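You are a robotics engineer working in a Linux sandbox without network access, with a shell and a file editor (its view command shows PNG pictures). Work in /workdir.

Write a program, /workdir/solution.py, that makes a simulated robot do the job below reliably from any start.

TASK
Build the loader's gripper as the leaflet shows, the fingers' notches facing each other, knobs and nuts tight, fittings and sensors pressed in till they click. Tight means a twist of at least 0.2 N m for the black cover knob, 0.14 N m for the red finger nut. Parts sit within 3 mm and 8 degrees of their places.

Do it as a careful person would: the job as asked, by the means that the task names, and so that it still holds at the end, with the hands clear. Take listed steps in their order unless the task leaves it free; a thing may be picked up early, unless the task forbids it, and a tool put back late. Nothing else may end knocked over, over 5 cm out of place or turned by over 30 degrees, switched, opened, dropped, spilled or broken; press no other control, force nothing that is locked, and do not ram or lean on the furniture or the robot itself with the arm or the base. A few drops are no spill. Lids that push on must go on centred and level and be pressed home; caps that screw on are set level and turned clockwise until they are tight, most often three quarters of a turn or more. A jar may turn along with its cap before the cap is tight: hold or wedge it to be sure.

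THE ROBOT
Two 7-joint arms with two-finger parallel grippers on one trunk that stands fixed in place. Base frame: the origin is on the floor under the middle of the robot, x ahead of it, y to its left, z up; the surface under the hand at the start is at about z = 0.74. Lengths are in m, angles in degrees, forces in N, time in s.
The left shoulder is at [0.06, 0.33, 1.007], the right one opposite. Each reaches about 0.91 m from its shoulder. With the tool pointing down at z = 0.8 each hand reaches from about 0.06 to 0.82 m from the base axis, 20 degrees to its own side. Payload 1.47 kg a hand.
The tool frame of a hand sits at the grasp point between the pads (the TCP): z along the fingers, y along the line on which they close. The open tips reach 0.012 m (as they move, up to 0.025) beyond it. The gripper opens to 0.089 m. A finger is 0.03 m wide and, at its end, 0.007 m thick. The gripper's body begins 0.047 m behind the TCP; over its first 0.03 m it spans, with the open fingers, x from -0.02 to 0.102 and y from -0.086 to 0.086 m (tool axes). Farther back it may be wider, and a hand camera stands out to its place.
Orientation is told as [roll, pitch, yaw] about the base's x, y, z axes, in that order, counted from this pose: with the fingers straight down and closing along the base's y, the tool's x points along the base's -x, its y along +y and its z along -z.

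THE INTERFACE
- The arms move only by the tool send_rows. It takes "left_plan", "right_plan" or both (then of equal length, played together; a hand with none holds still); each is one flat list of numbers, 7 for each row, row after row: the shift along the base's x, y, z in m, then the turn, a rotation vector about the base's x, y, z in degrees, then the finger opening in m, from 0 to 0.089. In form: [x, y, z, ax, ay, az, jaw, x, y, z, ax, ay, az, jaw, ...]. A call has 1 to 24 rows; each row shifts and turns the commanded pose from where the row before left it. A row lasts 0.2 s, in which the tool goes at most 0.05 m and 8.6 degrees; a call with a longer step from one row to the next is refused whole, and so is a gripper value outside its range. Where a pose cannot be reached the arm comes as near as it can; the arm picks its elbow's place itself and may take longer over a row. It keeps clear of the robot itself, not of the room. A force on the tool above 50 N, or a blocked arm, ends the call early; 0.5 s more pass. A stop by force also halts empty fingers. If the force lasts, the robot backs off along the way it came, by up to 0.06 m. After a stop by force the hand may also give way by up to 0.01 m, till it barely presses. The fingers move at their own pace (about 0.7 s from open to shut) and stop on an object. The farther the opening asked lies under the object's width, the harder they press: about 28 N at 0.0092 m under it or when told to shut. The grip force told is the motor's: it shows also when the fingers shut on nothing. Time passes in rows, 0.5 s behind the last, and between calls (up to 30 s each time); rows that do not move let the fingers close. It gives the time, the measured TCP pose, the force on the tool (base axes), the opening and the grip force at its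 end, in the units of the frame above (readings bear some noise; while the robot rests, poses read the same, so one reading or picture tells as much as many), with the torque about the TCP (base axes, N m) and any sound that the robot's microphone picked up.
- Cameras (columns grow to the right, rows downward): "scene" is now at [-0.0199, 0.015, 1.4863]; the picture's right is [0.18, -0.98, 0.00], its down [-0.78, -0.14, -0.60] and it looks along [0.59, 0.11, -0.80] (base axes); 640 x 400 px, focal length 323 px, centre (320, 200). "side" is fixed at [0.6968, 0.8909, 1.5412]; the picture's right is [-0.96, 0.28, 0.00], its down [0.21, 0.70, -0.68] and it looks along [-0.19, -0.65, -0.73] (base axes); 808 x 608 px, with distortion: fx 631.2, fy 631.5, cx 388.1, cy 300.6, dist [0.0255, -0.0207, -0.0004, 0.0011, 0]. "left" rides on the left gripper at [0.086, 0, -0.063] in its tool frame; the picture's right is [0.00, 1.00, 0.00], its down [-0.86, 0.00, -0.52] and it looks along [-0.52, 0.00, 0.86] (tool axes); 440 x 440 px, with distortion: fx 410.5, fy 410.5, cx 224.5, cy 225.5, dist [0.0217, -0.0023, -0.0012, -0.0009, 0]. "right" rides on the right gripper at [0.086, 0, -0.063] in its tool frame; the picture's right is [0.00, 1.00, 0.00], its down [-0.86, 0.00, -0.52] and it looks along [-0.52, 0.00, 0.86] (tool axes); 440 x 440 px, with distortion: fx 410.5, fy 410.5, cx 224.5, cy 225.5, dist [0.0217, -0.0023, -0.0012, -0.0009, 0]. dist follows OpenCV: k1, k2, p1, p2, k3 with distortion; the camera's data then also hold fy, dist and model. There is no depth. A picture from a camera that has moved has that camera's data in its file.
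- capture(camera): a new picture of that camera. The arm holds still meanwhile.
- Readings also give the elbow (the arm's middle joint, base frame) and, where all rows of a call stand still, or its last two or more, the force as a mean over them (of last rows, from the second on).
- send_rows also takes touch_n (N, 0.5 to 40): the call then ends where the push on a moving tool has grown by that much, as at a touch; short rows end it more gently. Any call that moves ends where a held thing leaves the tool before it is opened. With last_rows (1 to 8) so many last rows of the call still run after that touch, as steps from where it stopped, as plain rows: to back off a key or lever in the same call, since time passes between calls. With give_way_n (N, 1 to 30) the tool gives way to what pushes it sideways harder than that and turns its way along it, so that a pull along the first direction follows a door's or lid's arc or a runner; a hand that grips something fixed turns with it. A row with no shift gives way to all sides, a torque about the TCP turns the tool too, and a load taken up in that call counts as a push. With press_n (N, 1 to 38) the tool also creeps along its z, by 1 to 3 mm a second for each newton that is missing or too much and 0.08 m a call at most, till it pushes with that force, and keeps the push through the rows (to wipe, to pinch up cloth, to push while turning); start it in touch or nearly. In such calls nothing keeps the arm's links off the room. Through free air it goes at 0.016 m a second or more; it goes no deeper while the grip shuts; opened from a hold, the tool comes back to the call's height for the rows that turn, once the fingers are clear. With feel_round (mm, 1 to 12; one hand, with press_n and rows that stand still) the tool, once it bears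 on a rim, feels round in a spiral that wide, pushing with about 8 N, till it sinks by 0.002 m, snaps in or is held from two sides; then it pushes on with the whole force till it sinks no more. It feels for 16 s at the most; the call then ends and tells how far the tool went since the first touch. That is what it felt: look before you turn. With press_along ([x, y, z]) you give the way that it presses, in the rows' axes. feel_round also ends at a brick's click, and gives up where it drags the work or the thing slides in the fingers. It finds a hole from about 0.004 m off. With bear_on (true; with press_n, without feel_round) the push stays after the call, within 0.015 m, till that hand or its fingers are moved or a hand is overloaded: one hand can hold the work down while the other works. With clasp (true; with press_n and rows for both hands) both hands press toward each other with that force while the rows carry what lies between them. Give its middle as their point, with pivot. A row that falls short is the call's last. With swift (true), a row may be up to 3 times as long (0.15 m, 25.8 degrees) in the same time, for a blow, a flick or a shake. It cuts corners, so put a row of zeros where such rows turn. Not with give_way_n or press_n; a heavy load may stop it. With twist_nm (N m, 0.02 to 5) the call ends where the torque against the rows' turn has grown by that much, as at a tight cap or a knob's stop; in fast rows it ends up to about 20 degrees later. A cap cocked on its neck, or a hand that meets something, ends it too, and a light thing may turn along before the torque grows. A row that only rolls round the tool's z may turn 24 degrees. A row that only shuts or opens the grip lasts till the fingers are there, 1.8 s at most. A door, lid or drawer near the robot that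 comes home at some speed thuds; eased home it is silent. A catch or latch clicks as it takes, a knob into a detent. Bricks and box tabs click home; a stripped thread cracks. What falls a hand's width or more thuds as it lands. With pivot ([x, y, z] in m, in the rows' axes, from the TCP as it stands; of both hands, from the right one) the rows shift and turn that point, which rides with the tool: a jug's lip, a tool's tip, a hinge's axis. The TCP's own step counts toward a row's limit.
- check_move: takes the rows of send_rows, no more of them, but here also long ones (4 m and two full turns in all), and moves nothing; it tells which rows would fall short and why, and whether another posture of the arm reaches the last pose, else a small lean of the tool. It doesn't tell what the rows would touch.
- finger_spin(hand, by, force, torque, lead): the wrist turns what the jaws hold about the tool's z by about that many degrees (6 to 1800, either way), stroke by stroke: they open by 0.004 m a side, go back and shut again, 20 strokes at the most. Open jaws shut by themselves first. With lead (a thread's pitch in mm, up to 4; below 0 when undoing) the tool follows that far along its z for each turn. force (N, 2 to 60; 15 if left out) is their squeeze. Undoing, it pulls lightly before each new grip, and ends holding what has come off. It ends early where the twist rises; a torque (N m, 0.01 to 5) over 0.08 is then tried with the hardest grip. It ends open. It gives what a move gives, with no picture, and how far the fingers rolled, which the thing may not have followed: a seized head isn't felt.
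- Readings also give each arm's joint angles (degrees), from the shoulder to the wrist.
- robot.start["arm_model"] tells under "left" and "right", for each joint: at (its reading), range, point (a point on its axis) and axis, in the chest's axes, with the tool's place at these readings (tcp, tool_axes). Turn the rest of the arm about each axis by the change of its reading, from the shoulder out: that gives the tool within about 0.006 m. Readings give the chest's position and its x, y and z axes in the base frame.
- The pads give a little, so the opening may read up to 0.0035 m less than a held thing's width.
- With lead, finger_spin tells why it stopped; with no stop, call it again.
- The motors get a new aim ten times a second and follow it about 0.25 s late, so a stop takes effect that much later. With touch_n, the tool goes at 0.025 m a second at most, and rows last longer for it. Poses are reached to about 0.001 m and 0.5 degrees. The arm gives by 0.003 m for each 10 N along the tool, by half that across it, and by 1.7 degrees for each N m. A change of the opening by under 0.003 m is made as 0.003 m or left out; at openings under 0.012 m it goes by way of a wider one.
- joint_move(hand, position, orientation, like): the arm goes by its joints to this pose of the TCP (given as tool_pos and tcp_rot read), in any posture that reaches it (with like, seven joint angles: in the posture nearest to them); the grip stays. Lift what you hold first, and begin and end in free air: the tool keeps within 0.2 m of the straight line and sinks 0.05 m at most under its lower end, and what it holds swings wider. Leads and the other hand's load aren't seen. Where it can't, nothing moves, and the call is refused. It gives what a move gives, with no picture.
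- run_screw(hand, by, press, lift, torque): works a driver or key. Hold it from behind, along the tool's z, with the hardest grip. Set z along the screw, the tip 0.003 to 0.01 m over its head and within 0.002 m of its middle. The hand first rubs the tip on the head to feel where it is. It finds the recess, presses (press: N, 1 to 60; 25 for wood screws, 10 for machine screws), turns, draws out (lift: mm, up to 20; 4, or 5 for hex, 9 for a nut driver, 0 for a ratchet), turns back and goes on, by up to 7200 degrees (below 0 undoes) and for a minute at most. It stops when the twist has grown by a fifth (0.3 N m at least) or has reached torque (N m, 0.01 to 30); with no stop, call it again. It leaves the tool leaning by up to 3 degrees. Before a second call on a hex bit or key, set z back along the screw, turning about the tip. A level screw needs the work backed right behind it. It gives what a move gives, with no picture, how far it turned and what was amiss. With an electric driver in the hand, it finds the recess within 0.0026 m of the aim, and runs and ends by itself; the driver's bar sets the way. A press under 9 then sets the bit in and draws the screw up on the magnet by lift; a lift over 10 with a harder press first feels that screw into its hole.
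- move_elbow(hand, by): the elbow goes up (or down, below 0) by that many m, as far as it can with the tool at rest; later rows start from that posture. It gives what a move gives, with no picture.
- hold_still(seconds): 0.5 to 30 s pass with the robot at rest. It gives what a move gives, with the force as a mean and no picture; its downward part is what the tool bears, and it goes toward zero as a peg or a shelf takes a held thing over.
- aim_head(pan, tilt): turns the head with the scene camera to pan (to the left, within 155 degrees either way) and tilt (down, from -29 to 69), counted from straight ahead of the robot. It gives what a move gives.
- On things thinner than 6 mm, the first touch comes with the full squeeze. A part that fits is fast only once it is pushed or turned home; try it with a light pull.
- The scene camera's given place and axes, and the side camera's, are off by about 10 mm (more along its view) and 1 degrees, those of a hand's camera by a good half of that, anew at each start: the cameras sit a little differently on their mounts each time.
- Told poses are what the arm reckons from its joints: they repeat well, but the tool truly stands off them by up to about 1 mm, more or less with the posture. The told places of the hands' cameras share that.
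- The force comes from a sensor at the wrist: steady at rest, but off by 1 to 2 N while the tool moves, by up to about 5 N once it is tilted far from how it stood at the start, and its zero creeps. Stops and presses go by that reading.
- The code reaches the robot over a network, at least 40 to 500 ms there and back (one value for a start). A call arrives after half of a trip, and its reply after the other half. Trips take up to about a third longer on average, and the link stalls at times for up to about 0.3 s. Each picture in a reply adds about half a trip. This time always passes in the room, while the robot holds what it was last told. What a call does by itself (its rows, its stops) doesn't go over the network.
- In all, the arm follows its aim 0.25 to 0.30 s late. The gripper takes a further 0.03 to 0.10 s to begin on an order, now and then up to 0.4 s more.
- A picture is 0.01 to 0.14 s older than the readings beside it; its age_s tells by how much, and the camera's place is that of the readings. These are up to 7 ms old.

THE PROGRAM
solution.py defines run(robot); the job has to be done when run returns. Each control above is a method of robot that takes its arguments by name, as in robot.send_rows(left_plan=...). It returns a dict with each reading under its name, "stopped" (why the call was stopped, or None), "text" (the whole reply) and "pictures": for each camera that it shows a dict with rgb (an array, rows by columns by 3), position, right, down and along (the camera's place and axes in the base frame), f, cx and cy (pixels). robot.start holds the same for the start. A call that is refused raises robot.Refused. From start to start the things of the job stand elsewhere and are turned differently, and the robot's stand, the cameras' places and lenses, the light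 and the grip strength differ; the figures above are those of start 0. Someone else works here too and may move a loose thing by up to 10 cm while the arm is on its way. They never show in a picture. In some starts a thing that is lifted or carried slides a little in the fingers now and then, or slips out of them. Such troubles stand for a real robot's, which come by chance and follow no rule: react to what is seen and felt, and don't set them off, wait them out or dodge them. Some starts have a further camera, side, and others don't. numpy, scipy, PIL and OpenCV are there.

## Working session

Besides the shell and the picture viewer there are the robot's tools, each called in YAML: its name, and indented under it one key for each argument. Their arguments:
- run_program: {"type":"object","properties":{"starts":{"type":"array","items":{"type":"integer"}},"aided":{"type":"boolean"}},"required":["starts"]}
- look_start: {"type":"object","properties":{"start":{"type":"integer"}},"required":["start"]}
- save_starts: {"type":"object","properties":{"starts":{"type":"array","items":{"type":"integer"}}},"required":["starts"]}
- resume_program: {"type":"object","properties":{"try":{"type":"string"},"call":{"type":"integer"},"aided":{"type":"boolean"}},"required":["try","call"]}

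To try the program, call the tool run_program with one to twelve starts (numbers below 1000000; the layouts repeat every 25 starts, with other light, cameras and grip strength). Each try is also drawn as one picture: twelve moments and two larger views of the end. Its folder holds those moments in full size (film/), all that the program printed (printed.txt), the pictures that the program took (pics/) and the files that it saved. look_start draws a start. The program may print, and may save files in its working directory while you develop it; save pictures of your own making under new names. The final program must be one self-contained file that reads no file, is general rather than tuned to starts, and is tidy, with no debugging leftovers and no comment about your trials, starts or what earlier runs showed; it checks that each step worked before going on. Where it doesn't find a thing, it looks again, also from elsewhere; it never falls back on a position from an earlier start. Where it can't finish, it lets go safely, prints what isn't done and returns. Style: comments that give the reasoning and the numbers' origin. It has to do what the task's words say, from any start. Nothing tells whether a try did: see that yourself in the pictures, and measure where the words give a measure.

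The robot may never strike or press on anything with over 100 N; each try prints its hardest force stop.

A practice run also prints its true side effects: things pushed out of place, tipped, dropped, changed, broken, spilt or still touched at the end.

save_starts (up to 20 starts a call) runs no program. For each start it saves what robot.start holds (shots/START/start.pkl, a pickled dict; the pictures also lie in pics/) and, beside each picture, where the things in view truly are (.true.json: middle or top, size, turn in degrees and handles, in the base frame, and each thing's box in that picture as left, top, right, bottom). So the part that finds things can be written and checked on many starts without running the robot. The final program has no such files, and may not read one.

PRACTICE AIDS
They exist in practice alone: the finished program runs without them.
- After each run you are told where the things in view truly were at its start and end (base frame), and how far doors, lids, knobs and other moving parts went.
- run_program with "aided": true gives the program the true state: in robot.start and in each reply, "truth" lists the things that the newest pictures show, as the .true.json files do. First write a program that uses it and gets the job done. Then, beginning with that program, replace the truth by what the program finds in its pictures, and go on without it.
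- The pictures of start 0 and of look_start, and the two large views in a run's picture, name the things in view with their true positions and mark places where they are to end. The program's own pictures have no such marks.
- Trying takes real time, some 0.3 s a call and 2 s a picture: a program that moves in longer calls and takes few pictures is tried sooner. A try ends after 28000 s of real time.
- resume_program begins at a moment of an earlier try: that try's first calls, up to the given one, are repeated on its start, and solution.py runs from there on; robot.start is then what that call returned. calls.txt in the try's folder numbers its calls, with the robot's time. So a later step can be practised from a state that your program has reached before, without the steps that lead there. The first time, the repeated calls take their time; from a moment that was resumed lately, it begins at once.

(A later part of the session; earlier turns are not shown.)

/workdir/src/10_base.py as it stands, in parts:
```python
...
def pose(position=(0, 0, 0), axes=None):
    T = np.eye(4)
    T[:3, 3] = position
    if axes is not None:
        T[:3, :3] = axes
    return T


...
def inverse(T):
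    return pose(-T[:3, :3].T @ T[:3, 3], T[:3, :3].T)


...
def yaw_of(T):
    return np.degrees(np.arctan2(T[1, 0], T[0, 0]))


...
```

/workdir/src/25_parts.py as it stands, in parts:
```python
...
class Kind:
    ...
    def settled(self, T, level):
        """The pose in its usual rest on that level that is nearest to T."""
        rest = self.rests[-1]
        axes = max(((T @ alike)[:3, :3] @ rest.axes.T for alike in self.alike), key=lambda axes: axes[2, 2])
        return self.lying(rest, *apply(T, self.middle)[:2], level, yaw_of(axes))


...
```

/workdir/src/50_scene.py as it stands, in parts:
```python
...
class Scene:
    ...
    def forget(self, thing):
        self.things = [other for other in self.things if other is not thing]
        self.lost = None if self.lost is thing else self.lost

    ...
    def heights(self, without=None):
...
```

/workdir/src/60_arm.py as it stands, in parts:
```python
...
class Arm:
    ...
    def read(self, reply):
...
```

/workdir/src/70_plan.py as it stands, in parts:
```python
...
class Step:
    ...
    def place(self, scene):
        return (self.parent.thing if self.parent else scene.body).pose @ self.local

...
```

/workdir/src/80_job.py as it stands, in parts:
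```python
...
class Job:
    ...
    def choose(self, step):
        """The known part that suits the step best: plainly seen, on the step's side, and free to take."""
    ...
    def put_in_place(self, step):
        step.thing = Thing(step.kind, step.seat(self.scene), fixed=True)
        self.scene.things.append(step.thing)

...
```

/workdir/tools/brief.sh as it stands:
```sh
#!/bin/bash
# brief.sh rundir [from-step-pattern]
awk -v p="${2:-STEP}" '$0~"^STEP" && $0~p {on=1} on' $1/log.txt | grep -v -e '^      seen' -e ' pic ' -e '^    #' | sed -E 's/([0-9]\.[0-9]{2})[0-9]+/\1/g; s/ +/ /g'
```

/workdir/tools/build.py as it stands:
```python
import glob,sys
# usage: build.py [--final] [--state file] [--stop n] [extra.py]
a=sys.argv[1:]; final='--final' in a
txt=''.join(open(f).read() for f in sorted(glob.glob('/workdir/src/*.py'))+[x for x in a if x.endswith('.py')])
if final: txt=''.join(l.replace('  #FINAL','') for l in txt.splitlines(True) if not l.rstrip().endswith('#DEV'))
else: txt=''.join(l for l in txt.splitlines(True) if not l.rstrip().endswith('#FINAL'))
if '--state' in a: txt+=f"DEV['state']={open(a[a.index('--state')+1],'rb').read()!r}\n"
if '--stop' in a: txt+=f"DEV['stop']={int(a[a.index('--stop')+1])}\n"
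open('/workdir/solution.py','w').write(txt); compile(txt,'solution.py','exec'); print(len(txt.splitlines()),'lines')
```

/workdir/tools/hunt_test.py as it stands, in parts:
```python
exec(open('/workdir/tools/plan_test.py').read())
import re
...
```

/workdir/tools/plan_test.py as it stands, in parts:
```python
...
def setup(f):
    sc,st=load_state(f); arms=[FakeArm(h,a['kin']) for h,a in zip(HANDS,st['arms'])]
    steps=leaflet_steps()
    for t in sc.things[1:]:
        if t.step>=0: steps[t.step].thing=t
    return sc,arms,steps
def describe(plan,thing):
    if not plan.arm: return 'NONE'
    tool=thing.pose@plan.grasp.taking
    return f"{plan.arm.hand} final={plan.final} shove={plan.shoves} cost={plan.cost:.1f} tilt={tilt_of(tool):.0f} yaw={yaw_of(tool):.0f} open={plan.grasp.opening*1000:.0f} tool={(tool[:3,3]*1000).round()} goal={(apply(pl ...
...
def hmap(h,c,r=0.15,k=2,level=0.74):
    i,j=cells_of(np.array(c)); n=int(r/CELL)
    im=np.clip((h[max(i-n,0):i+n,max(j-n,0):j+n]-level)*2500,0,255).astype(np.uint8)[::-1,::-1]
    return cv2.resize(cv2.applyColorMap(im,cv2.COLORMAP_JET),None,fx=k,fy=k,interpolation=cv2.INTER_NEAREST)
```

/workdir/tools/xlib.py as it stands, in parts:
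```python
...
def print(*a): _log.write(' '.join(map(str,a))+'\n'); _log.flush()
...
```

```bash
cd /workdir && cat > /tmp/t.py <<'E'
exec(open('/workdir/tools/plan_test.py').read())
ims=[]
for f in ('runs/019_start45/state0.z','runs/019_start40/state0.z'):
    sc,arms,steps=setup(f)
    job=Job.__new__(Job); job.scene,job.arms,job.steps=sc,arms,steps
    for step in steps:
        for k in range(5):
            thing,plan=job.choose(step)
            if plan.final:
                step.alike=inverse(step.place(sc))@plan.goal; sc.forget(thing); break
            if plan.shoves:
                print(f,step.name,thing.middle,yaw_of(thing.pose@pose(axes=thing.kind.rests[0].axes.T)),describe(plan,thing)); ims.append(hmap(sc.heights().exact,thing.middle,0.12,2))
            thing.pose=step.kind.settled(plan.goal,sc.level)
        job.put_in_place(step)
cv2.imwrite('v/a.png',np.hstack(ims))
E
python3 /tmp/t.py
```

```text
runs/019_start45/state0.z right fitting [0.538 0.257 0.748] -90.50968254581488 left final=False shove=True cost=4.0 tilt=20 yaw=15 open=0 tool=[557. 268. 777.] goal=[441. 231. 748.] tipped=0 endtilt=20
runs/019_start40/state0.z right fitting [ 0.698 -0.003  0.748] -108.14389017435275 right final=False shove=True cost=1.8 tilt=0 yaw=-15 open=0 tool=[681. -34. 767.] goal=[709.  35. 748.] tipped=0 endtilt=0
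runs/019_start40/state0.z right fitting [0.709 0.035 0.748] -108.14389017435275 left final=False shove=True cost=1.7 tilt=0 yaw=-30 open=0 tool=[695.  11. 773.] goal=[729.  70. 748.] tipped=0 endtilt=0
```

View /workdir/v/a.png

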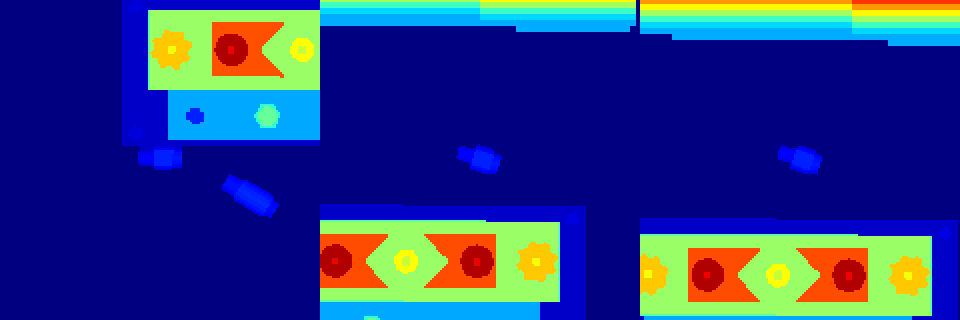

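```bash
cd /workdir && python3 tools/build.py && tail -5 solution.py
```

```text
2491 lines
        print(f"Not done: {', '.join(left)}." if left else "The gripper is built.")


def run(robot):
    Job(robot).build()
```

run_program:
  starts: [75,76,77,78,79,80,81,82,90,95,96,98]

```text
start 75: the program ran to its end; ended at 1523 s after 910 calls; force stops 0; side effects: none; picture: runs/021_start75/film.png
truly, at the start (base frame, m): brass pinion middle [0.397, 0.164, 0.754], turned -151.0 degrees; slotted cover middle [0.666, 0.477, 0.757], turned -81.0 degrees; rack slide middle [0.421, 0.56, 0.767], turned 14.0 degrees; blue riser block middle [0.708, 0.131, 0.746], turned 164.0 degrees; notched finger middle [0.432, 0.309, 0.747], turned 8.0 degrees; rack slide middle [0.553, 0.594, 0.767], turned -180.0 degrees; blue riser block middle [0.842, -0.211, 0.746], turned -115.0 degrees; notched finger middle [0.551, -0.307, 0.747], turned -112.0 degrees; black cover knob middle [0.413, 0.458, 0.748], turned -86.0 degrees; red finger nut middle [0.365, -0.057, 0.748], turned 44.0 degrees; brass air fitting middle [0.695, 0.313, 0.748], turned 27.0 degrees; orange jaw sensor middle [0.467, 0.174, 0.748], turned 57.0 degrees; black cover knob middle [0.383, 0.226, 0.748], turned -36.0 degrees; red finger nut middle [0.547, -0.16, 0.748], turned 23.0 degrees; brass air fitting middle [0.757, 0.083, 0.748], turned -164.0 degrees; orange jaw sensor middle [0.592, -0.047, 0.748], turned -92.0 degrees
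truly, at the end (base frame, m): brass pinion middle [0.62, 0.15, 0.79], turned -135.0 degrees; slotted cover middle [0.62, 0.15, 0.791], turned 90.0 degrees; rack slide middle [0.62, 0.134, 0.803], turned -90.0 degrees; blue riser block middle [0.621, 0.203, 0.801], turned 180.0 degrees; notched finger middle [0.62, 0.191, 0.814], turned 89.0 degrees; rack slide middle [0.62, 0.166, 0.803], turned 89.0 degrees; blue riser block middle [0.62, 0.097, 0.801], turned -90.0 degrees; notched finger middle [0.62, 0.109, 0.814], turned -90.0 degrees; black cover knob middle [0.62, 0.248, 0.802], turned 153.0 degrees; red finger nut middle [0.62, 0.203, 0.83], turned 80.0 degrees; brass air fitting middle [0.57, 0.176, 0.774], turned 91.0 degrees; orange jaw sensor middle [0.57, 0.23, 0.78], turned 171.0 degrees; black cover knob middle [0.62, 0.052, 0.802], turned -98.0 degrees; red finger nut middle [0.62, 0.097, 0.83], turned -16.0 degrees; brass air fitting middle [0.57, 0.124, 0.774], turned 91.0 degrees; orange jaw sensor middle [0.57, 0.07, 0.78], turned -112.0 degrees
The gripper is built.

start 76: the program ran to its end; ended at 1379 s after 921 calls; force stops 0; side effects: none; picture: runs/021_start76/film.png
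truly, at the start (base frame, m): brass pinion middle [0.691, -0.054, 0.754], turned 49.0 degrees; slotted cover middle [0.705, 0.227, 0.757], turned -81.0 degrees; rack slide middle [0.435, 0.022, 0.767], turned 13.0 degrees; blue riser block middle [0.776, -0.085, 0.746], turned 70.0 degrees; notched finger middle [0.767, -0.144, 0.747], turned 21.0 degrees; rack slide middle [0.532, 0.254, 0.767], turned -54.0 degrees; blue riser block middle [0.498, -0.064, 0.746], turned 48.0 degrees; notched finger middle [0.564, -0.327, 0.747], turned -159.0 degrees; black cover knob middle [0.391, 0.14, 0.748], turned -133.0 degrees; red finger nut middle [0.442, -0.119, 0.748], turned 84.0 degrees; brass air fitting middle [0.541, -0.244, 0.748], turned -142.0 degrees; orange jaw sensor middle [0.447, -0.292, 0.748], turned 55.0 degrees; black cover knob middle [0.692, 0.07, 0.748], turned 96.0 degrees; red finger nut middle [0.699, -0.118, 0.748], turned 154.0 degrees; brass air fitting middle [0.638, -0.306, 0.748], turned 31.0 degrees; orange jaw sensor middle [0.494, -0.12, 0.748], turned 162.0 degrees
truly, at the end (base frame, m): brass pinion middle [0.62, -0.05, 0.79], turned 52.0 degrees; slotted cover middle [0.62, -0.05, 0.791], turned -90.0 degrees; rack slide middle [0.62, -0.065, 0.803], turned -91.0 degrees; blue riser block middle [0.62, -0.102, 0.801], turned 90.0 degrees; notched finger middle [0.62, -0.01, 0.814], turned 89.0 degrees; rack slide middle [0.62, -0.034, 0.803], turned 89.0 degrees; blue riser block middle [0.621, 0.002, 0.801], turned -1.0 degrees; notched finger middle [0.62, -0.09, 0.814], turned -90.0 degrees; black cover knob middle [0.62, 0.048, 0.802], turned -176.0 degrees; red finger nut middle [0.62, -0.102, 0.83], turned -85.0 degrees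; brass air fitting middle [0.57, -0.024, 0.774], turned 90.0 degrees; orange jaw sensor middle [0.57, 0.03, 0.78], turned 171.0 degrees; black cover knob middle [0.62, -0.148, 0.802], turned 52.0 degrees; red finger nut middle [0.62, 0.003, 0.83], turned -106.0 degrees; brass air fitting middle [0.57, -0.076, 0.774], turned 89.0 degrees; orange jaw sensor middle [0.57, -0.13, 0.78], turned -138.0 degrees
The gripper is built.

start 77: the program ran to its end; ended at 1264 s after 780 calls; force stops 0; side effects: none; picture: runs/021_start77/film.png
truly, at the start (base frame, m): brass pinion middle [0.744, -0.091, 0.754], turned -17.0 degrees; slotted cover middle [0.681, 0.398, 0.757], turned -95.0 degrees; rack slide middle [0.556, 0.344, 0.767], turned -32.0 degrees; blue riser block middle [0.492, 0.019, 0.746], turned -76.0 degrees; notched finger middle [0.596, -0.309, 0.747], turned -138.0 degrees; rack slide middle [0.731, 0.146, 0.767], turned -85.0 degrees; blue riser block middle [0.448, -0.158, 0.746], turned 146.0 degrees; notched finger middle [0.4, 0.052, 0.747], turned -116.0 degrees; black cover knob middle [0.454, 0.432, 0.748], turned 1.0 degrees; red finger nut middle [0.765, -0.148, 0.748], turned -65.0 degrees; brass air fitting middle [0.4, -0.263, 0.748], turned -71.0 degrees; orange jaw sensor middle [0.513, -0.158, 0.748], turned -171.0 degrees; black cover knob middle [0.462, 0.486, 0.748], turned -122.0 degrees; red finger nut middle [0.685, -0.041, 0.748], turned 180.0 degrees; brass air fitting middle [0.829, -0.364, 0.748], turned -2.0 degrees; orange jaw sensor middle [0.503, -0.276, 0.748], turned 112.0 degrees
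truly, at the end (base frame, m): brass pinion middle [0.62, 0.05, 0.79], turned -2.0 degrees; slotted cover middle [0.62, 0.05, 0.791], turned 90.0 degrees; rack slide middle [0.62, 0.067, 0.803], turned 90.0 degrees; blue riser block middle [0.62, 0.104, 0.801], turned -91.0 degrees; notched finger middle [0.62, 0.009, 0.814], turned -90.0 degrees; rack slide middle [0.62, 0.034, 0.803], turned -91.0 degrees; blue riser block middle [0.62, -0.003, 0.801], turned 90.0 degrees; notched finger middle [0.62, 0.092, 0.814], turned 90.0 degrees; black cover knob middle [0.62, -0.048, 0.802], turned -99.0 degrees; red finger nut middle [0.62, -0.003, 0.83], turned -161.0 degrees; brass air fitting middle [0.4, -0.263, 0.748], turned -71.0 degrees; orange jaw sensor middle [0.513, -0.158, 0.748], turned -171.0 degrees; black cover knob middle [0.62, 0.148, 0.802], turned 125.0 degrees; red finger nut middle [0.62, 0.104, 0.83], turned -114.0 degrees; brass air fitting middle [0.829, -0.364, 0.748], turned -2.0 degrees; orange jaw sensor middle [0.503, -0.276, 0.748], turned 112.0 degrees
Trouble: the left arm fell short
Trouble: the left arm fell short
Trouble: the left arm fell short
Trouble: the left arm fell short
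Trouble: the left arm fell short
Trouble: the left arm fell short
Trouble: the left arm fell short
Trouble: the left arm fell short
Not done: left fitting, right fitting, left sensor, right sensor.

start 78: the program ran to its end; ended at 1440 s after 922 calls; force stops 0; side effects: none; picture: runs/021_start78/film.png
truly, at the start (base frame, m): brass pinion middle [0.492, -0.02, 0.754], turned 11.0 degrees; slotted cover middle [0.74, 0.264, 0.757], turned -94.0 degrees; rack slide middle [0.401, -0.031, 0.767], turned -10.0 degrees; blue riser block middle [0.757, 0.029, 0.746], turned -42.0 degrees; notched finger middle [0.528, -0.458, 0.747], turned 134.0 degrees; rack slide middle [0.457, 0.239, 0.767], turned -6.0 degrees; blue riser block middle [0.413, -0.2, 0.746], turned 6.0 degrees; notched finger middle [0.622, -0.44, 0.747], turned 143.0 degrees; black cover knob middle [0.834, 0.248, 0.748], turned -24.0 degrees; red finger nut middle [0.414, -0.328, 0.748], turned -130.0 degrees; brass air fitting middle [0.906, -0.322, 0.748], turned -132.0 degrees; orange jaw sensor middle [0.868, -0.437, 0.748], turned 12.0 degrees; black cover knob middle [0.544, 0.17, 0.748], turned 17.0 degrees; red finger nut middle [0.424, -0.135, 0.748], turned 16.0 degrees; brass air fitting middle [0.664, -0.248, 0.748], turned -125.0 degrees; orange jaw sensor middle [0.572, -0.309, 0.748], turned -95.0 degrees
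truly, at the end (base frame, m): brass pinion middle [0.67, -0.05, 0.79], turned 13.0 degrees; slotted cover middle [0.67, -0.05, 0.791], turned -90.0 degrees; rack slide middle [0.67, -0.065, 0.803], turned -91.0 degrees; blue riser block middle [0.67, 0.004, 0.801], turned -91.0 degrees; notched finger middle [0.669, -0.09, 0.814], turned -90.0 degrees; rack slide middle [0.67, -0.033, 0.803], turned 89.0 degrees; blue riser block middle [0.67, -0.102, 0.801], turned 89.0 degrees; notched finger middle [0.67, -0.008, 0.814], turned 89.0 degrees; black cover knob middle [0.67, -0.148, 0.802], turned -85.0 degrees; red finger nut middle [0.67, -0.102, 0.83], turned 83.0 degrees; brass air fitting middle [0.62, -0.076, 0.774], turned 90.0 degrees; orange jaw sensor middle [0.62, -0.13, 0.78], turned 170.0 degrees; black cover knob middle [0.67, 0.048, 0.802], turned -54.0 degrees; red finger nut middle [0.67, 0.004, 0.83], turned 12.0 degrees; brass air fitting middle [0.62, -0.024, 0.774], turned 90.0 degrees; orange jaw sensor middle [0.62, 0.03, 0.78], turned -169.0 degrees
Trouble: the rack slipped out of the fingers
The gripper is built.

start 79: the program ran to its end; ended at 1649 s after 1049 calls; force stops 0; side effects: none; picture: runs/021_start79/film.png
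truly, at the start (base frame, m): brass pinion middle [0.828, -0.074, 0.754], turned 10.0 degrees; slotted cover middle [0.769, 0.291, 0.757], turned -70.0 degrees; rack slide middle [0.475, 0.125, 0.767], turned -4.0 degrees; blue riser block middle [0.695, -0.374, 0.746], turned -53.0 degrees; notched finger middle [0.582, 0.182, 0.747], turned -19.0 degrees; rack slide middle [0.626, 0.336, 0.767], turned -31.0 degrees; blue riser block middle [0.61, -0.338, 0.746], turned 23.0 degrees; notched finger middle [0.501, -0.005, 0.747], turned -25.0 degrees; black cover knob middle [0.459, 0.214, 0.748], turned -54.0 degrees; red finger nut middle [0.627, -0.257, 0.748], turned 91.0 degrees; brass air fitting middle [0.85, -0.288, 0.748], turned -56.0 degrees; orange jaw sensor middle [0.902, -0.367, 0.748], turned 47.0 degrees; black cover knob middle [0.539, 0.306, 0.748], turned -81.0 degrees; red finger nut middle [0.826, -0.457, 0.748], turned 77.0 degrees; brass air fitting middle [0.608, -0.192, 0.748], turned 117.0 degrees; orange jaw sensor middle [0.691, -0.17, 0.748], turned -146.0 degrees
truly, at the end (base frame, m): brass pinion middle [0.67, 0.0, 0.79], turned 29.0 degrees; slotted cover middle [0.67, 0.0, 0.791], turned -90.0 degrees; rack slide middle [0.67, -0.016, 0.803], turned -90.0 degrees; blue riser block middle [0.67, -0.053, 0.801], turned 0.0 degrees; notched finger middle [0.67, -0.041, 0.814], turned -90.0 degrees; rack slide middle [0.67, 0.016, 0.803], turned 89.0 degrees; blue riser block middle [0.67, 0.054, 0.801], turned 90.0 degrees; notched finger middle [0.67, 0.042, 0.814], turned 90.0 degrees; black cover knob middle [0.67, -0.098, 0.802], turned -81.0 degrees; red finger nut middle [0.67, 0.053, 0.83], turned 138.0 degrees;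 brass air fitting middle [0.62, -0.026, 0.774], turned 91.0 degrees; orange jaw sensor middle [0.62, -0.08, 0.78], turned 159.0 degrees; black cover knob middle [0.67, 0.098, 0.802], turned -144.0 degrees; red finger nut middle [0.67, -0.053, 0.83], turned 130.0 degrees; brass air fitting middle [0.62, 0.026, 0.774], turned 90.0 degrees; orange jaw sensor middle [0.62, 0.08, 0.78], turned -178.0 degrees
The gripper is built.

start 80: the program ran to its end; ended at 1288 s after 853 calls; force stops 0; side effects: none; picture: runs/021_start80/film.png
truly, at the start (base frame, m): brass pinion middle [0.517, -0.069, 0.754], turned -94.0 degrees; slotted cover middle [0.717, 0.233, 0.757], turned -88.0 degrees; rack slide middle [0.391, -0.025, 0.767], turned 19.0 degrees; blue riser block middle [0.49, -0.115, 0.746], turned 122.0 degrees; notched finger middle [0.411, -0.146, 0.747], turned -65.0 degrees; rack slide middle [0.847, 0.218, 0.767], turned -95.0 degrees; blue riser block middle [0.624, -0.239, 0.746], turned -88.0 degrees; notched finger middle [0.429, -0.253, 0.747], turned 119.0 degrees; black cover knob middle [0.62, 0.31, 0.748], turned 129.0 degrees; red finger nut middle [0.71, -0.154, 0.748], turned -58.0 degrees; brass air fitting middle [0.41, -0.418, 0.748], turned -80.0 degrees; orange jaw sensor middle [0.733, -0.459, 0.748], turned -27.0 degrees; black cover knob middle [0.73, 0.043, 0.748], turned -11.0 degrees; red finger nut middle [0.492, -0.235, 0.748], turned 49.0 degrees; brass air fitting middle [0.741, -0.025, 0.748], turned -66.0 degrees; orange jaw sensor middle [0.583, -0.322, 0.748], turned 28.0 degrees
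truly, at the end (base frame, m): brass pinion middle [0.62, -0.05, 0.79], turned -94.0 degrees; slotted cover middle [0.62, -0.05, 0.791], turned -90.0 degrees; rack slide middle [0.62, -0.033, 0.803], turned 90.0 degrees; blue riser block middle [0.62, 0.004, 0.801], turned 180.0 degrees; notched finger middle [0.62, -0.008, 0.814], turned 90.0 degrees; rack slide middle [0.62, -0.065, 0.803], turned -90.0 degrees; blue riser block middle [0.62, -0.102, 0.801], turned -90.0 degrees; notched finger middle [0.62, -0.09, 0.814], turned -90.0 degrees; black cover knob middle [0.62, 0.048, 0.802], turned 79.0 degrees; red finger nut middle [0.62, 0.004, 0.83], turned -8.0 degrees; brass air fitting middle [0.57, -0.076, 0.774], turned 91.0 degrees; orange jaw sensor middle [0.57, -0.13, 0.78], turned 171.0 degrees; black cover knob middle [0.62, -0.148, 0.802], turned -36.0 degrees; red finger nut middle [0.62, -0.102, 0.83], turned 55.0 degrees; brass air fitting middle [0.57, -0.024, 0.774], turned 90.0 degrees; orange jaw sensor middle [0.57, 0.03, 0.78], turned 170.0 degrees
The gripper is built.

start 81: the program ran to its end; ended at 1523 s after 883 calls; force stops 0; side effects: none; picture: runs/021_start81/film.png
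truly, at the start (base frame, m): brass pinion middle [0.735, 0.012, 0.754], turned -10.0 degrees; slotted cover middle [0.712, 0.391, 0.757], turned -95.0 degrees; rack slide middle [0.449, 0.171, 0.767], turned 12.0 degrees; blue riser block middle [0.714, 0.155, 0.746], turned -70.0 degrees; notched finger middle [0.555, -0.166, 0.747], turned 154.0 degrees; rack slide middle [0.542, 0.347, 0.767], turned -84.0 degrees; blue riser block middle [0.615, -0.293, 0.746], turned -73.0 degrees; notched finger middle [0.723, -0.378, 0.747], turned -125.0 degrees; black cover knob middle [0.491, 0.505, 0.748], turned 136.0 degrees; red finger nut middle [0.541, -0.262, 0.748], turned 60.0 degrees; brass air fitting middle [0.827, -0.111, 0.748], turned -145.0 degrees; orange jaw sensor middle [0.502, 0.014, 0.748], turned -162.0 degrees; black cover knob middle [0.434, 0.357, 0.748], turned 117.0 degrees; red finger nut middle [0.42, -0.026, 0.748], turned 128.0 degrees; brass air fitting middle [0.398, -0.31, 0.748], turned 6.0 degrees; orange jaw sensor middle [0.562, -0.322, 0.748], turned -82.0 degrees
truly, at the end (base frame, m): brass pinion middle [0.62, 0.05, 0.79], turned -10.0 degrees; slotted cover middle [0.62, 0.05, 0.791], turned 90.0 degrees; rack slide middle [0.62, 0.035, 0.803], turned -90.0 degrees; blue riser block middle [0.62, 0.104, 0.801], turned 180.0 degrees; notched finger middle [0.62, 0.092, 0.814], turned 90.0 degrees; rack slide middle [0.62, 0.066, 0.803], turned 90.0 degrees; blue riser block middle [0.621, -0.002, 0.801], turned 0.0 degrees; notched finger middle [0.62, 0.01, 0.814], turned -90.0 degrees; black cover knob middle [0.62, 0.148, 0.802], turned 36.0 degrees; red finger nut middle [0.62, -0.002, 0.83], turned 82.0 degrees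; brass air fitting middle [0.57, 0.024, 0.774], turned 91.0 degrees; orange jaw sensor middle [0.57, -0.03, 0.78], turned -166.0 degrees; black cover knob middle [0.62, -0.048, 0.802], turned 36.0 degrees; red finger nut middle [0.62, 0.103, 0.83], turned 160.0 degrees; brass air fitting middle [0.57, 0.076, 0.774], turned 90.0 degrees; orange jaw sensor middle [0.57, 0.13, 0.78], turned 170.0 degrees
The gripper is built.

start 82: the program ran to its end; ended at 727 s after 475 calls; force stops 0; side effects: none; picture: runs/021_start82/film.png
truly, at the start (base frame, m): brass pinion middle [0.562, 0.212, 0.754], turned -166.0 degrees; slotted cover middle [0.705, 0.249, 0.757], turned -106.0 degrees; rack slide middle [0.725, 0.068, 0.767], turned -161.0 degrees; blue riser block middle [0.796, -0.325, 0.746], turned -149.0 degrees; notched finger middle [0.49, -0.027, 0.747], turned -134.0 degrees; rack slide middle [0.477, 0.184, 0.767], turned 71.0 degrees; blue riser block middle [0.475, -0.493, 0.746], turned -174.0 degrees; notched finger middle [0.548, -0.305, 0.747], turned -5.0 degrees; black cover knob middle [0.589, 0.355, 0.748], turned -19.0 degrees; red finger nut middle [0.756, -0.128, 0.748], turned 78.0 degrees; brass air fitting middle [0.622, -0.26, 0.748], turned 155.0 degrees; orange jaw sensor middle [0.718, -0.037, 0.748], turned -155.0 degrees; black cover knob middle [0.409, 0.286, 0.748], turned 92.0 degrees; red finger nut middle [0.72, -0.19, 0.748], turned -170.0 degrees; brass air fitting middle [0.478, -0.092, 0.748], turned 21.0 degrees; orange jaw sensor middle [0.37, -0.255, 0.748], turned 144.0 degrees
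truly, at the end (base frame, m): brass pinion middle [0.62, -0.05, 0.79], turned 179.0 degrees; slotted cover middle [0.62, -0.049, 0.791], turned 90.0 degrees; rack slide middle [0.62, -0.066, 0.803], turned -90.0 degrees; blue riser block middle [0.796, -0.325, 0.746], turned -149.0 degrees; notched finger middle [0.49, -0.027, 0.747], turned -134.0 degrees; rack slide middle [0.621, -0.034, 0.803], turned 90.0 degrees; blue riser block middle [0.475, -0.493, 0.746], turned -174.0 degrees; notched finger middle [0.548, -0.305, 0.747], turned -5.0 degrees; black cover knob middle [0.62, 0.048, 0.802], turned -99.0 degrees; red finger nut middle [0.756, -0.128, 0.748], turned 78.0 degrees; brass air fitting middle [0.622, -0.26, 0.748], turned 155.0 degrees; orange jaw sensor middle [0.718, -0.037, 0.748], turned -155.0 degrees; black cover knob middle [0.4, 0.289, 0.748], turned 87.0 degrees; red finger nut middle [0.72, -0.19, 0.748], turned -170.0 degrees; brass air fitting middle [0.478, -0.092, 0.748], turned 21.0 degrees; orange jaw sensor middle [0.37, -0.255, 0.748], turned 144.0 degrees
Trouble: it does not show how the knob lies in the fingers
Trouble: it does not show how the knob lies in the fingers
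Trouble: it does not show how the knob lies in the fingers
Trouble: it does not show how the knob lies in the fingers
Trouble: it does not show how the knob lies in the fingers
Trouble: it does not show how the knob lies in the fingers
Trouble: it does not show how the knob lies in the fingers
Trouble: it does not show how the knob lies in the fingers
Not done: right knob, left riser, right riser, left notched finger, right notched finger, left nut, right nut, left fitting, right fitting, left sensor, right sensor.

start 90: the program ran to its end; ended at 1768 s after 1002 calls; force stops 0; side effects: none; picture: runs/021_start90/film.png
truly, at the start (base frame, m): brass pinion middle [0.698, 0.162, 0.754], turned 114.0 degrees; slotted cover middle [0.717, 0.339, 0.757], turned -81.0 degrees; rack slide middle [0.302, 0.186, 0.767], turned -121.0 degrees; blue riser block middle [0.701, 0.042, 0.746], turned 94.0 degrees; notched finger middle [0.399, 0.064, 0.747], turned -106.0 degrees; rack slide middle [0.6, 0.431, 0.767], turned 6.0 degrees; blue riser block middle [0.533, -0.325, 0.746], turned -132.0 degrees; notched finger middle [0.798, -0.259, 0.747], turned -52.0 degrees; black cover knob middle [0.426, 0.162, 0.748], turned -146.0 degrees; red finger nut middle [0.751, -0.14, 0.748], turned -102.0 degrees; brass air fitting middle [0.752, 0.129, 0.748], turned 101.0 degrees; orange jaw sensor middle [0.573, -0.228, 0.748], turned -76.0 degrees; black cover knob middle [0.628, 0.307, 0.748], turned -45.0 degrees; red finger nut middle [0.583, -0.298, 0.748], turned 59.0 degrees; brass air fitting middle [0.696, -0.005, 0.748], turned -18.0 degrees; orange jaw sensor middle [0.638, -0.156, 0.748], turned -43.0 degrees
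truly, at the end (base frame, m): brass pinion middle [0.619, 0.05, 0.79], turned 102.0 degrees; slotted cover middle [0.62, 0.05, 0.791], turned -90.0 degrees; rack slide middle [0.62, 0.035, 0.803], turned -90.0 degrees; blue riser block middle [0.621, 0.105, 0.801], turned 89.0 degrees; notched finger middle [0.621, 0.093, 0.814], turned 89.0 degrees; rack slide middle [0.62, 0.067, 0.803], turned 89.0 degrees; notched finger middle [0.62, 0.01, 0.814], turned -90.0 degrees; black cover knob middle [0.62, -0.048, 0.802], turned 172.0 degrees; red finger nut middle [0.62, 0.104, 0.83], turned -52.0 degrees; brass air fitting middle [0.57, 0.076, 0.774], turned 90.0 degrees; orange jaw sensor middle [0.57, 0.13, 0.78], turned 179.0 degrees; black cover knob middle [0.62, 0.148, 0.802], turned -100.0 degrees; red finger nut middle [0.62, -0.002, 0.83], turned 96.0 degrees; brass air fitting middle [0.57, 0.024, 0.774], turned -90.0 degrees; orange jaw sensor middle [0.57, -0.03, 0.78], turned -139.0 degrees
Trouble: the rack is no longer where it was seen
Trouble: the fitting slipped out of the fingers
The gripper is built.

start 95: the program ran to its end; ended at 1487 s after 905 calls; force stops 0; side effects: none; picture: runs/021_start95/film.png
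truly, at the start (base frame, m): brass pinion middle [0.413, 0.141, 0.754], turned -145.0 degrees; slotted cover middle [0.705, 0.428, 0.757], turned -98.0 degrees; rack slide middle [0.532, 0.362, 0.767], turned -177.0 degrees; blue riser block middle [0.725, 0.113, 0.746], turned -119.0 degrees; notched finger middle [0.623, -0.097, 0.747], turned 54.0 degrees; rack slide middle [0.396, 0.524, 0.767], turned -167.0 degrees; blue riser block middle [0.548, -0.05, 0.746], turned 107.0 degrees; notched finger middle [0.572, -0.192, 0.747], turned 93.0 degrees; black cover knob middle [0.487, 0.071, 0.748], turned -69.0 degrees; red finger nut middle [0.67, -0.268, 0.748], turned -115.0 degrees; brass air fitting middle [0.539, 0.257, 0.748], turned 1.0 degrees; orange jaw sensor middle [0.51, 0.188, 0.748], turned 60.0 degrees; black cover knob middle [0.384, 0.207, 0.748], turned 110.0 degrees; red finger nut middle [0.748, 0.027, 0.748], turned 14.0 degrees; brass air fitting middle [0.758, -0.165, 0.748], turned 36.0 degrees; orange jaw sensor middle [0.779, -0.317, 0.748], turned -39.0 degrees
truly, at the end (base frame, m): brass pinion middle [0.619, 0.15, 0.79], turned -124.0 degrees; slotted cover middle [0.62, 0.15, 0.791], turned 90.0 degrees; rack slide middle [0.62, 0.135, 0.803], turned -90.0 degrees; blue riser block middle [0.62, 0.203, 0.801], turned 89.0 degrees; notched finger middle [0.62, 0.191, 0.814], turned 89.0 degrees; rack slide middle [0.62, 0.166, 0.803], turned 89.0 degrees; blue riser block middle [0.62, 0.098, 0.801], turned -180.0 degrees; notched finger middle [0.62, 0.11, 0.814], turned -91.0 degrees; black cover knob middle [0.62, 0.052, 0.802], turned -83.0 degrees; red finger nut middle [0.62, 0.098, 0.83], turned -47.0 degrees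; brass air fitting middle [0.57, 0.124, 0.774], turned 90.0 degrees; orange jaw sensor middle [0.57, 0.23, 0.78], turned 170.0 degrees; black cover knob middle [0.62, 0.248, 0.802], turned 80.0 degrees; red finger nut middle [0.62, 0.203, 0.83], turned 125.0 degrees; brass air fitting middle [0.57, 0.176, 0.774], turned 90.0 degrees; orange jaw sensor middle [0.57, 0.07, 0.78], turned 170.0 degrees
The gripper is built.

start 96: the program ran to its end; ended at 1485 s after 921 calls; force stops 0; side effects: none; picture: runs/021_start96/film.png
truly, at the start (base frame, m): brass pinion middle [0.708, 0.172, 0.754], turned 147.0 degrees; slotted cover middle [0.711, 0.368, 0.757], turned -82.0 degrees; rack slide middle [0.467, 0.172, 0.767], turned 125.0 degrees; blue riser block middle [0.753, 0.09, 0.746], turned 97.0 degrees; notched finger middle [0.54, -0.213, 0.747], turned 21.0 degrees; rack slide middle [0.475, 0.438, 0.767], turned 147.0 degrees; blue riser block middle [0.783, -0.22, 0.746], turned -55.0 degrees; notched finger middle [0.42, 0.016, 0.747], turned 32.0 degrees; black cover knob middle [0.509, 0.007, 0.748], turned -124.0 degrees; red finger nut middle [0.731, -0.327, 0.748], turned -138.0 degrees; brass air fitting middle [0.623, -0.255, 0.748], turned 67.0 degrees; orange jaw sensor middle [0.612, -0.092, 0.748], turned 88.0 degrees; black cover knob middle [0.47, 0.328, 0.748], turned 152.0 degrees; red finger nut middle [0.755, -0.15, 0.748], turned 66.0 degrees; brass air fitting middle [0.554, -0.099, 0.748], turned -30.0 degrees; orange jaw sensor middle [0.719, 0.129, 0.749], turned 38.0 degrees
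truly, at the end (base frame, m): brass pinion middle [0.62, 0.1, 0.79], turned -167.0 degrees; slotted cover middle [0.62, 0.1, 0.791], turned -90.0 degrees; rack slide middle [0.62, 0.085, 0.803], turned -91.0 degrees; blue riser block middle [0.62, 0.153, 0.801], turned 90.0 degrees; notched finger middle [0.62, 0.06, 0.814], turned -90.0 degrees; rack slide middle [0.62, 0.116, 0.803], turned 90.0 degrees; blue riser block middle [0.619, 0.048, 0.801], turned 0.0 degrees; notched finger middle [0.62, 0.141, 0.814], turned 90.0 degrees; black cover knob middle [0.62, 0.002, 0.802], turned -127.0 degrees; red finger nut middle [0.62, 0.048, 0.83], turned -101.0 degrees; brass air fitting middle [0.57, 0.074, 0.774], turned 91.0 degrees; orange jaw sensor middle [0.57, 0.18, 0.78], turned 169.0 degrees; black cover knob middle [0.62, 0.198, 0.802], turned 83.0 degrees; red finger nut middle [0.62, 0.153, 0.83], turned 117.0 degrees; brass air fitting middle [0.57, 0.126, 0.774], turned 90.0 degrees; orange jaw sensor middle [0.57, 0.02, 0.78], turned -113.0 degrees
Trouble: the rack is no longer where it was seen
The gripper is built.

start 98: the program ran to its end; ended at 1411 s after 741 calls; force stops 0; side effects: none; picture: runs/021_start98/film.png
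truly, at the start (base frame, m): brass pinion middle [0.352, 0.16, 0.754], turned 65.0 degrees; slotted cover middle [0.669, 0.507, 0.757], turned -92.0 degrees; rack slide middle [0.456, 0.431, 0.767], turned -1.0 degrees; blue riser block middle [0.777, -0.269, 0.746], turned 110.0 degrees; notched finger middle [0.441, 0.114, 0.747], turned -49.0 degrees; rack slide middle [0.47, 0.532, 0.767], turned 173.0 degrees; blue riser block middle [0.635, -0.098, 0.746], turned -104.0 degrees; notched finger middle [0.45, -0.229, 0.747], turned 171.0 degrees; black cover knob middle [0.489, 0.307, 0.748], turned -115.0 degrees; red finger nut middle [0.449, 0.037, 0.748], turned 151.0 degrees; brass air fitting middle [0.507, 0.126, 0.748], turned 126.0 degrees; orange jaw sensor middle [0.582, -0.145, 0.748], turned -23.0 degrees; black cover knob middle [0.644, 0.333, 0.748], turned 3.0 degrees; red finger nut middle [0.295, -0.111, 0.748], turned 105.0 degrees; brass air fitting middle [0.588, -0.059, 0.748], turned -6.0 degrees; orange jaw sensor middle [0.86, -0.137, 0.748], turned 34.0 degrees
truly, at the end (base frame, m): brass pinion middle [0.62, 0.15, 0.79], turned 85.0 degrees; slotted cover middle [0.62, 0.15, 0.791], turned 90.0 degrees; rack slide middle [0.62, 0.138, 0.803], turned -90.0 degrees; blue riser block middle [0.619, 0.102, 0.801], turned 180.0 degrees; notched finger middle [0.62, 0.192, 0.814], turned 91.0 degrees; rack slide middle [0.62, 0.166, 0.803], turned 90.0 degrees; blue riser block middle [0.62, 0.203, 0.801], turned -180.0 degrees; notched finger middle [0.62, 0.113, 0.814], turned -90.0 degrees; black cover knob middle [0.62, 0.052, 0.802], turned 172.0 degrees; red finger nut middle [0.62, 0.203, 0.83], turned 166.0 degrees; brass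 air fitting middle [0.507, 0.126, 0.748], turned 126.0 degrees; orange jaw sensor middle [0.582, -0.145, 0.748], turned -23.0 degrees; black cover knob middle [0.62, 0.248, 0.802], turned -56.0 degrees; red finger nut middle [0.62, 0.101, 0.83], turned 97.0 degrees; brass air fitting middle [0.588, -0.059, 0.748], turned -6.0 degrees; orange jaw sensor middle [0.86, -0.137, 0.748], turned 34.0 degrees
Trouble: the rack slipped out of the fingers
Trouble: the right nut does not go in
solution.py:843: RuntimeWarning: invalid value encountered in cast
  index = ((points[..., :2] - MAP_CORNER) / CELL).astype(int)
Trouble: there is no room to look from
Trouble: there is no room to look from
Trouble: there is no room to look from
Trouble: there is no room to look from
Trouble: there is no room to look from
Trouble: there is no room to look from
Trouble: there is no room to look from
Not done: right nut, left fitting, right fitting, left sensor, right sensor.
```

```bash
cd /workdir && cp solution.py backup_021.py && awk '/^STEP 12/{on=1} on' runs/021_start77/log.txt | grep -v seen | head -32 | cut -c1-220
```

```text
STEP 12 left fitting at #664 call 663 real 1219
    #665 t=1106.9 r 1  [619.6  -5.1 896.6] [-0.2, 0.1, -104.5] e [ 0.2 -1.1 -0.2] F [ 0.  -0.9 -0.7] Mz 0.01 w 0.0888 [ 22  40  13  72  -8  69 -41]
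    #666 t=1109.4 r joints [  2.  13.   5. 116.   1.  41. -41.] [ 604.1 -266.6  896.9] [5.2, 8.4, -132.5] e [0.7 1.  0.1] F [ 0.2 -0.8 -0.6] Mz 0.03 w 0.0888 [  1  13   5 116   1  42 -41]
    #667 t=1111.0 r joints [-11.  -9.  -3. 146.  16.  25. -50.] [ 492.9 -428.2  896.9] [4.7, 19.4, -157.7] e [-0.4  0.8  0.1] F [ 0.1 -0.6 -0.8] Mz 0.04 w 0.0888 [-10 -10  -4 146  16  26 -49]
    #668 t=1112.8 r joints [-13. -15.  -5. 148.  16.  28. -49.] [ 476.  -444.3  915.8] [4.6, 21.0, -160.9] e [ 0.6 -0.1  0.1] F [ 0.1 -0.8 -0.7] Mz 0.06 w 0.0888 [-12 -15  -6 148  15  28 -48]
    #669 t=1114.1 r joints [-23. -36.  -6. 150.  15.  43. -44.] [ 413.5 -484.7 1012.5] [2.1, 27.6, -173.1] e [ 0.6  0.2 -0. ] F [-0.1 -0.7 -0.8] Mz 0.06 w 0.0888 [-23 -36  -6 150  15  43 -44]
    #670 t=1115.1 r joints [-28. -44.  -7. 148.  15.  51. -42.] [ 379.5 -499.6 1061.5] [0.0, 30.9, -179.9] e [ 0.1  0.4 -0.2] F [ 0.1 -0.9 -0.8] Mz 0.08 w 0.0888 [-28 -44  -7 148  15  51 -41]
    #671 t=1117.2 l joints [-11. -27. -10. 151.  13.  34. -27.] [445.7 448.  962.9] [5.1, 24.0, -175.8] e [-0.7  0.3 -0.2] F [-0.1  2.4  0.9] Mz -0.15 w 0.0888 [-11 -27 -10 151  12  35 -27]
    #672 t=1118.6 l joints [  5.  -5. -12. 147.  16.  19. -16.] [501.6 381.8 865. ] [5.8, 18.2, -173.7] e [-0.7  0.6 -0.5] F [-0.3  2.   0.6] Mz -0.12 w 0.0888 [  3  -5 -10 147  16  20 -16]
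    #673 t=1120.4 l joints [ 24.  11.  -9. 126.  -5.  31.  28.] [570.6 203.8 861.9] [1.2, 13.0, -170.5] e [-0.1 -0.5  0.4] F [0.2 1.6 0.9] Mz -0.07 w 0.0888 [ 24  11  -9 126  -5  31  28]
    #674 t=1122.6 l joints [ 80.  46. -10.  72. -26.  63. 100.] [ 359.4 -272.8  862. ] [-0.1, 30.9, -165.0] e [-0.7  0.5  0.5] F [-0.3  1.9  0.7] Mz -0.16 w 0.0888 [ 80  46 -12  72 -26  63  99]
    #675 pic left
  plan left 8.156 60 [0.5691 0.0756 0.758 ] 0.0308
    #676 t=1124.5 l 1  [ 359.5 -272.7  862.3] [-0.1, 30.8, -165.1] e [-0.7  0.7  0.8] F [0.1 2.1 0.9] Mz -0.16 w 0.0307 [ 80  46 -11  72 -26  63  99]
joint_move refused left [ 0.3798 -0.2697  0.7977] [   0.       60.     -160.8042] [ 89.4032  65.998  -19.9362  60.7128 -43.3723  72.3088 118.8501] it found no way there; nothing moved
    #678 t=1127.1 l 4  [ 375.3 -268.   814.8] [-2.4, 48.5, -163.1] e [-4.6  1.7 17.1] F [-0.1  2.   1. ] Mz -0.23 w 0.0307 [ 60  62  31  63 -75  87 122] left hand out of reach, approached as far as the arm can: row 3 (ro
TROUBLE the left arm fell short 
    #679 t=1129.6 l 3  [ 375.4 -267.8  854.1] [-2.5, 48.5, -163.2] e [-4.5  1.9 16.4] F [-0.1  2.   0.9] Mz -0.22 w 0.0307 [ 54  62  46  63 -85  95 120]
    #680 t=1130.5 l joints [ 54.  62.  46.  63. -85.  95. 120.] [ 375.4 -267.7  854.1] [-2.5, 48.5, -163.2] e [0.  0.1 0. ] F [-0.3  2.2  0.9] Mz -0.25 w 0.0307 [ 55  62  44  63 -83  94 120]
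    #681 t=1131.4 r joints [-28. -44.  -7. 148.  15.  51. -41.] [ 379.5 -499.7 1061.9] [0.1, 31.0, -179.9] e [ 0.  -0.1  0.4] F [ 0.  -0.6 -0.8] Mz 0.06 w 0.0888 [-28 -44  -7 148  15  51 -41]
    #682 t=1133.2 l 1  [ 375.3 -267.6  853.9] [-2.5, 48.5, -163.2] e [-0.1  0.2 -0.2] F [-0.2  2.3  0.9] Mz -0.25 w 0.0884 [ 55  62  44  63 -83  94 120]
    #683 t=1134.5 l joints [ 64.  54.  25.  66. -62.  85. 111.] [ 348.6 -263.1  854. ] [-10.2, 42.6, -172.5] e [ 0.1 -0.  -0.1] F [-0.1  1.7  0.8] Mz -0.18 w 0.0888 [ 65  53  22  66 -60  84 111]
    #684 t=1135.7 l joints [ 73.  49.   5.  69. -42.  74. 104.] [ 346.7 -263.7  853.7] [-8.2, 35.8, -171.1] e [ 0.2 -0.3 -0.4] F [0.  1.7 0.6] Mz -0.15 w 0.0884 [ 73  49   4  68 -41  74 104]
    #685 t=1136.9 l joints [ 80.  46. -10.  72. -26.  63. 100.] [ 359.5 -273.6  861.2] [0.0, 31.0, -164.9] e [-0.1 -0.  -0.3] F [-0.5  2.2  0.8] Mz -0.19 w 0.0884 [ 80  46 -10  72 -26  63 100]
    #686 pic left
  plan left 16.16 60 [0.5691 0.0756 0.758 ] 0.0308
    #687 t=1139.0 l 1  [ 359.9 -273.4  861.7] [0.1, 31.1, -164.9] e [0.3 0.2 0.2] F [-0.3  2.2  0.9] Mz -0.18 w 0.0304 [ 80  46 -10  72 -27  63 100]
joint_move refused left [ 0.3799 -0.2698  0.7977] [   0.       60.     -160.8482] [ 89.4043  66.0002 -19.9469  60.7155 -43.3841  72.2665 118.8309] it found no way there; nothing moved
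    #689 t=1141.2 l 4  [ 375.2 -268.   813.9] [-2.0, 48.6, -162.7] e [-4.7  1.8 16.3] F [-0.4  1.9  1. ] Mz -0.22 w 0.0304 [ 64  60  24  63 -70  84 121] left hand out of reach, approached as far as the arm can: row 3 (ro
TROUBLE the left arm fell short 
    #690 t=1142.8 l 3  [ 375.5 -268.1  854.1] [-2.1, 48.6, -162.8] e [-4.4  1.7 16.5] F [-0.1  1.9  0.7] Mz -0.21 w 0.0304 [ 59  59  35  63 -76  90 120]
    #691 t=1143.7 l joints [ 59.  59.  35.  63. -76.  90. 120.] [ 375.7 -268.1  854.3] [-2.1, 48.7, -162.7] e [0.2 0.  0.2] F [0.  2.2 0.6] Mz -0.25 w 0.0304 [ 60  58  32  63 -74  89 120]
```

```bash
cd /workdir && bash tools/brief.sh runs/021_start82 "STEP 4" | grep -v error | cut -c1-160 | head -50; grep -B1 "    load knob" runs/021_start82/log.txt | grep pic
```

```text
STEP 4 left knob at #147 call 146 real 341
 plan left 0.05 1.20e-06 [0.61 0.04 0.79 ] 0.04
 pregrasp knob 0.75 [ 0.30 -0.35 0. ] 0.15
 load knob 0.74 [-0.29 -0.35 -0.04] [-0.00 -0.03 -0.00]
 free knob 0.76 0.77 [ 1.80 0.12 -0.94] [-0.00 -1.54 0.00] 
 load knob 0.76 [ 0.00 -0.01 0.00 ] [-0.00 -0.00 0.00 ]
 free knob 0.78 0.78 [ 1.76 0.13 -0.91 ] [ 0.00 -1.56 0.00] 
 load knob 0.78 [-0.00 0.00 0.00] [-0.00 -0.00 0.00]
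 left 4 [ 0.17 0.20 -0. ] 7.90 [-0.4 0.2 -0.2]
 twists [0.08 0.15 0.17 0.26 0.23 0.21 0.25 0.19 0.19 0.26 0.31] 0 height 1.03 8
 sits left knob 0.75 [ 0.04 0.02 -0.21] [ -0.94 -0.25 -17.53]
STEP 5 right knob at #227 call 226 real 477
 plan right 0.15 1.20e-06 [ 0.61 -0.14 0.79 ] 0.04
 pregrasp knob 0.79 [ 0.50 -0.97 0. ] -0.00
 load knob 0.26 [1.29 0.99 0.13] [-0.00 0.01 0.03]
TROUBLE it does not show how the knob lies in the fingers 
 HUNT knob 0.02 merit 0.69 [406.03 287.07 749.03] from [408.65 286.19 747.50] tipped 1.11 [257, 261, 263] [0.66 0.74 0.76]
 plan right 0.10 0 [ 0.61 -0.14 0.79 ] 0.04
 pregrasp knob 0.80 [-0.14 -0.36 0. ] 0.23
 load knob 0.27 [ 1.94 -0.13 0.19] [-0.00 0.01 0.01]
TROUBLE it does not show how the knob lies in the fingers 
 HUNT knob 0.02 merit 0.70 [403.85 287.80 748.76] from [405.77 287.08 747.45] tipped 1.17 [284, 288, 290] [0.68 0.78 0.73]
 plan right 0.09 0 [ 0.61 -0.14 0.79 ] 0.04
 pregrasp knob 0.79 [ 0.11 -0.62 0. ] 0.32
 load knob 0.25 [2.60 0.77 0.23] [-0.00 0.00 0.06]
TROUBLE it does not show how the knob lies in the fingers 
 HUNT knob 0.02 merit 0.70 [402.75 288.48 748.80] from [403.76 287.85 747.56] tipped 0.77 [324, 328, 330] [0.69 0.74 0.77]
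 plan right 0.07 8.53e-07 [ 0.61 -0.14 0.79 ] 0.04
 pregrasp knob 0.78 [ 0.46 -0.64 0. ] 0.32
 load knob 0.26 [ 2.58 -0.25 0.23] [-0.00 0.00 0.04]
TROUBLE it does not show how the knob lies in the fingers 
 HUNT knob 0.02 merit 0.71 [401.97 288.52 748.63] from [402.80 288.08 747.52] tipped 1.18 [351, 355, 357] [0.70 0.76 0.77]
 plan right 0.07 0 [ 0.61 -0.14 0.79 ] 0.04
 pregrasp knob 0.79 [ 0.23 -1.05 0. ] 0.64
 load knob 0.24 [ 2.64 -0.22 0.20] [-0.00 -0.01 -0.02]
TROUBLE it does not show how the knob lies in the fingers 
 HUNT knob 0.02 merit 0.70 [401.28 288.92 748.79] from [401.86 288.24 747.65] tipped 1.34 [391, 395, 397] [0.68 0.77 0.74]
 plan right 0.07 0 [ 0.61 -0.14 0.79 ] 0.04
 pregrasp knob 0.81 [ 0.20 -0.51 0. ] 0.12
 load knob 0.24 [2.30 1.31 0.20] [ 0.00 -0.00 0.04]
TROUBLE it does not show how the knob lies in the fingers 
 HUNT knob 0.02 merit 0.71 [401.46 288.69 748.58] from [400.91 288.82 747.48] tipped 1.12 [418, 422, 424] [0.70 0.77 0.75]
 plan right 0.07 0 [ 0.61 -0.14 0.79 ] 0.04
 pregrasp knob 0.81 [ 0.11 -0.71 0. ] 0.54
 load knob 0.17 [-0.59 -0.31 -0.08 ] [ 0.00 -0.00 0.06 ]
TROUBLE it does not show how the knob lies in the fingers 
 HUNT knob 0.02 merit 0.70 [400.66 289.01 748.85 ] from [401.40 288.53 747.49] tipped 0.70 [445, 449, 451] [0.69 0.75 0.76]
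 plan right 0.07 1.20e-06 [ 0.61 -0.14 0.79 ] 0.04
 pregrasp knob 0.81 [ 0.74 -0.83 0. ] 0.05
 load knob 0.25 [2.60 0.29 0.22 ] [-0.00 0.00 -0.04 ]
    #160 pic left
    #248 pic right
    #275 pic right
    #302 pic right
    #342 pic right
    #369 pic right
    #409 pic right
    #436 pic right
    #463 pic right
```

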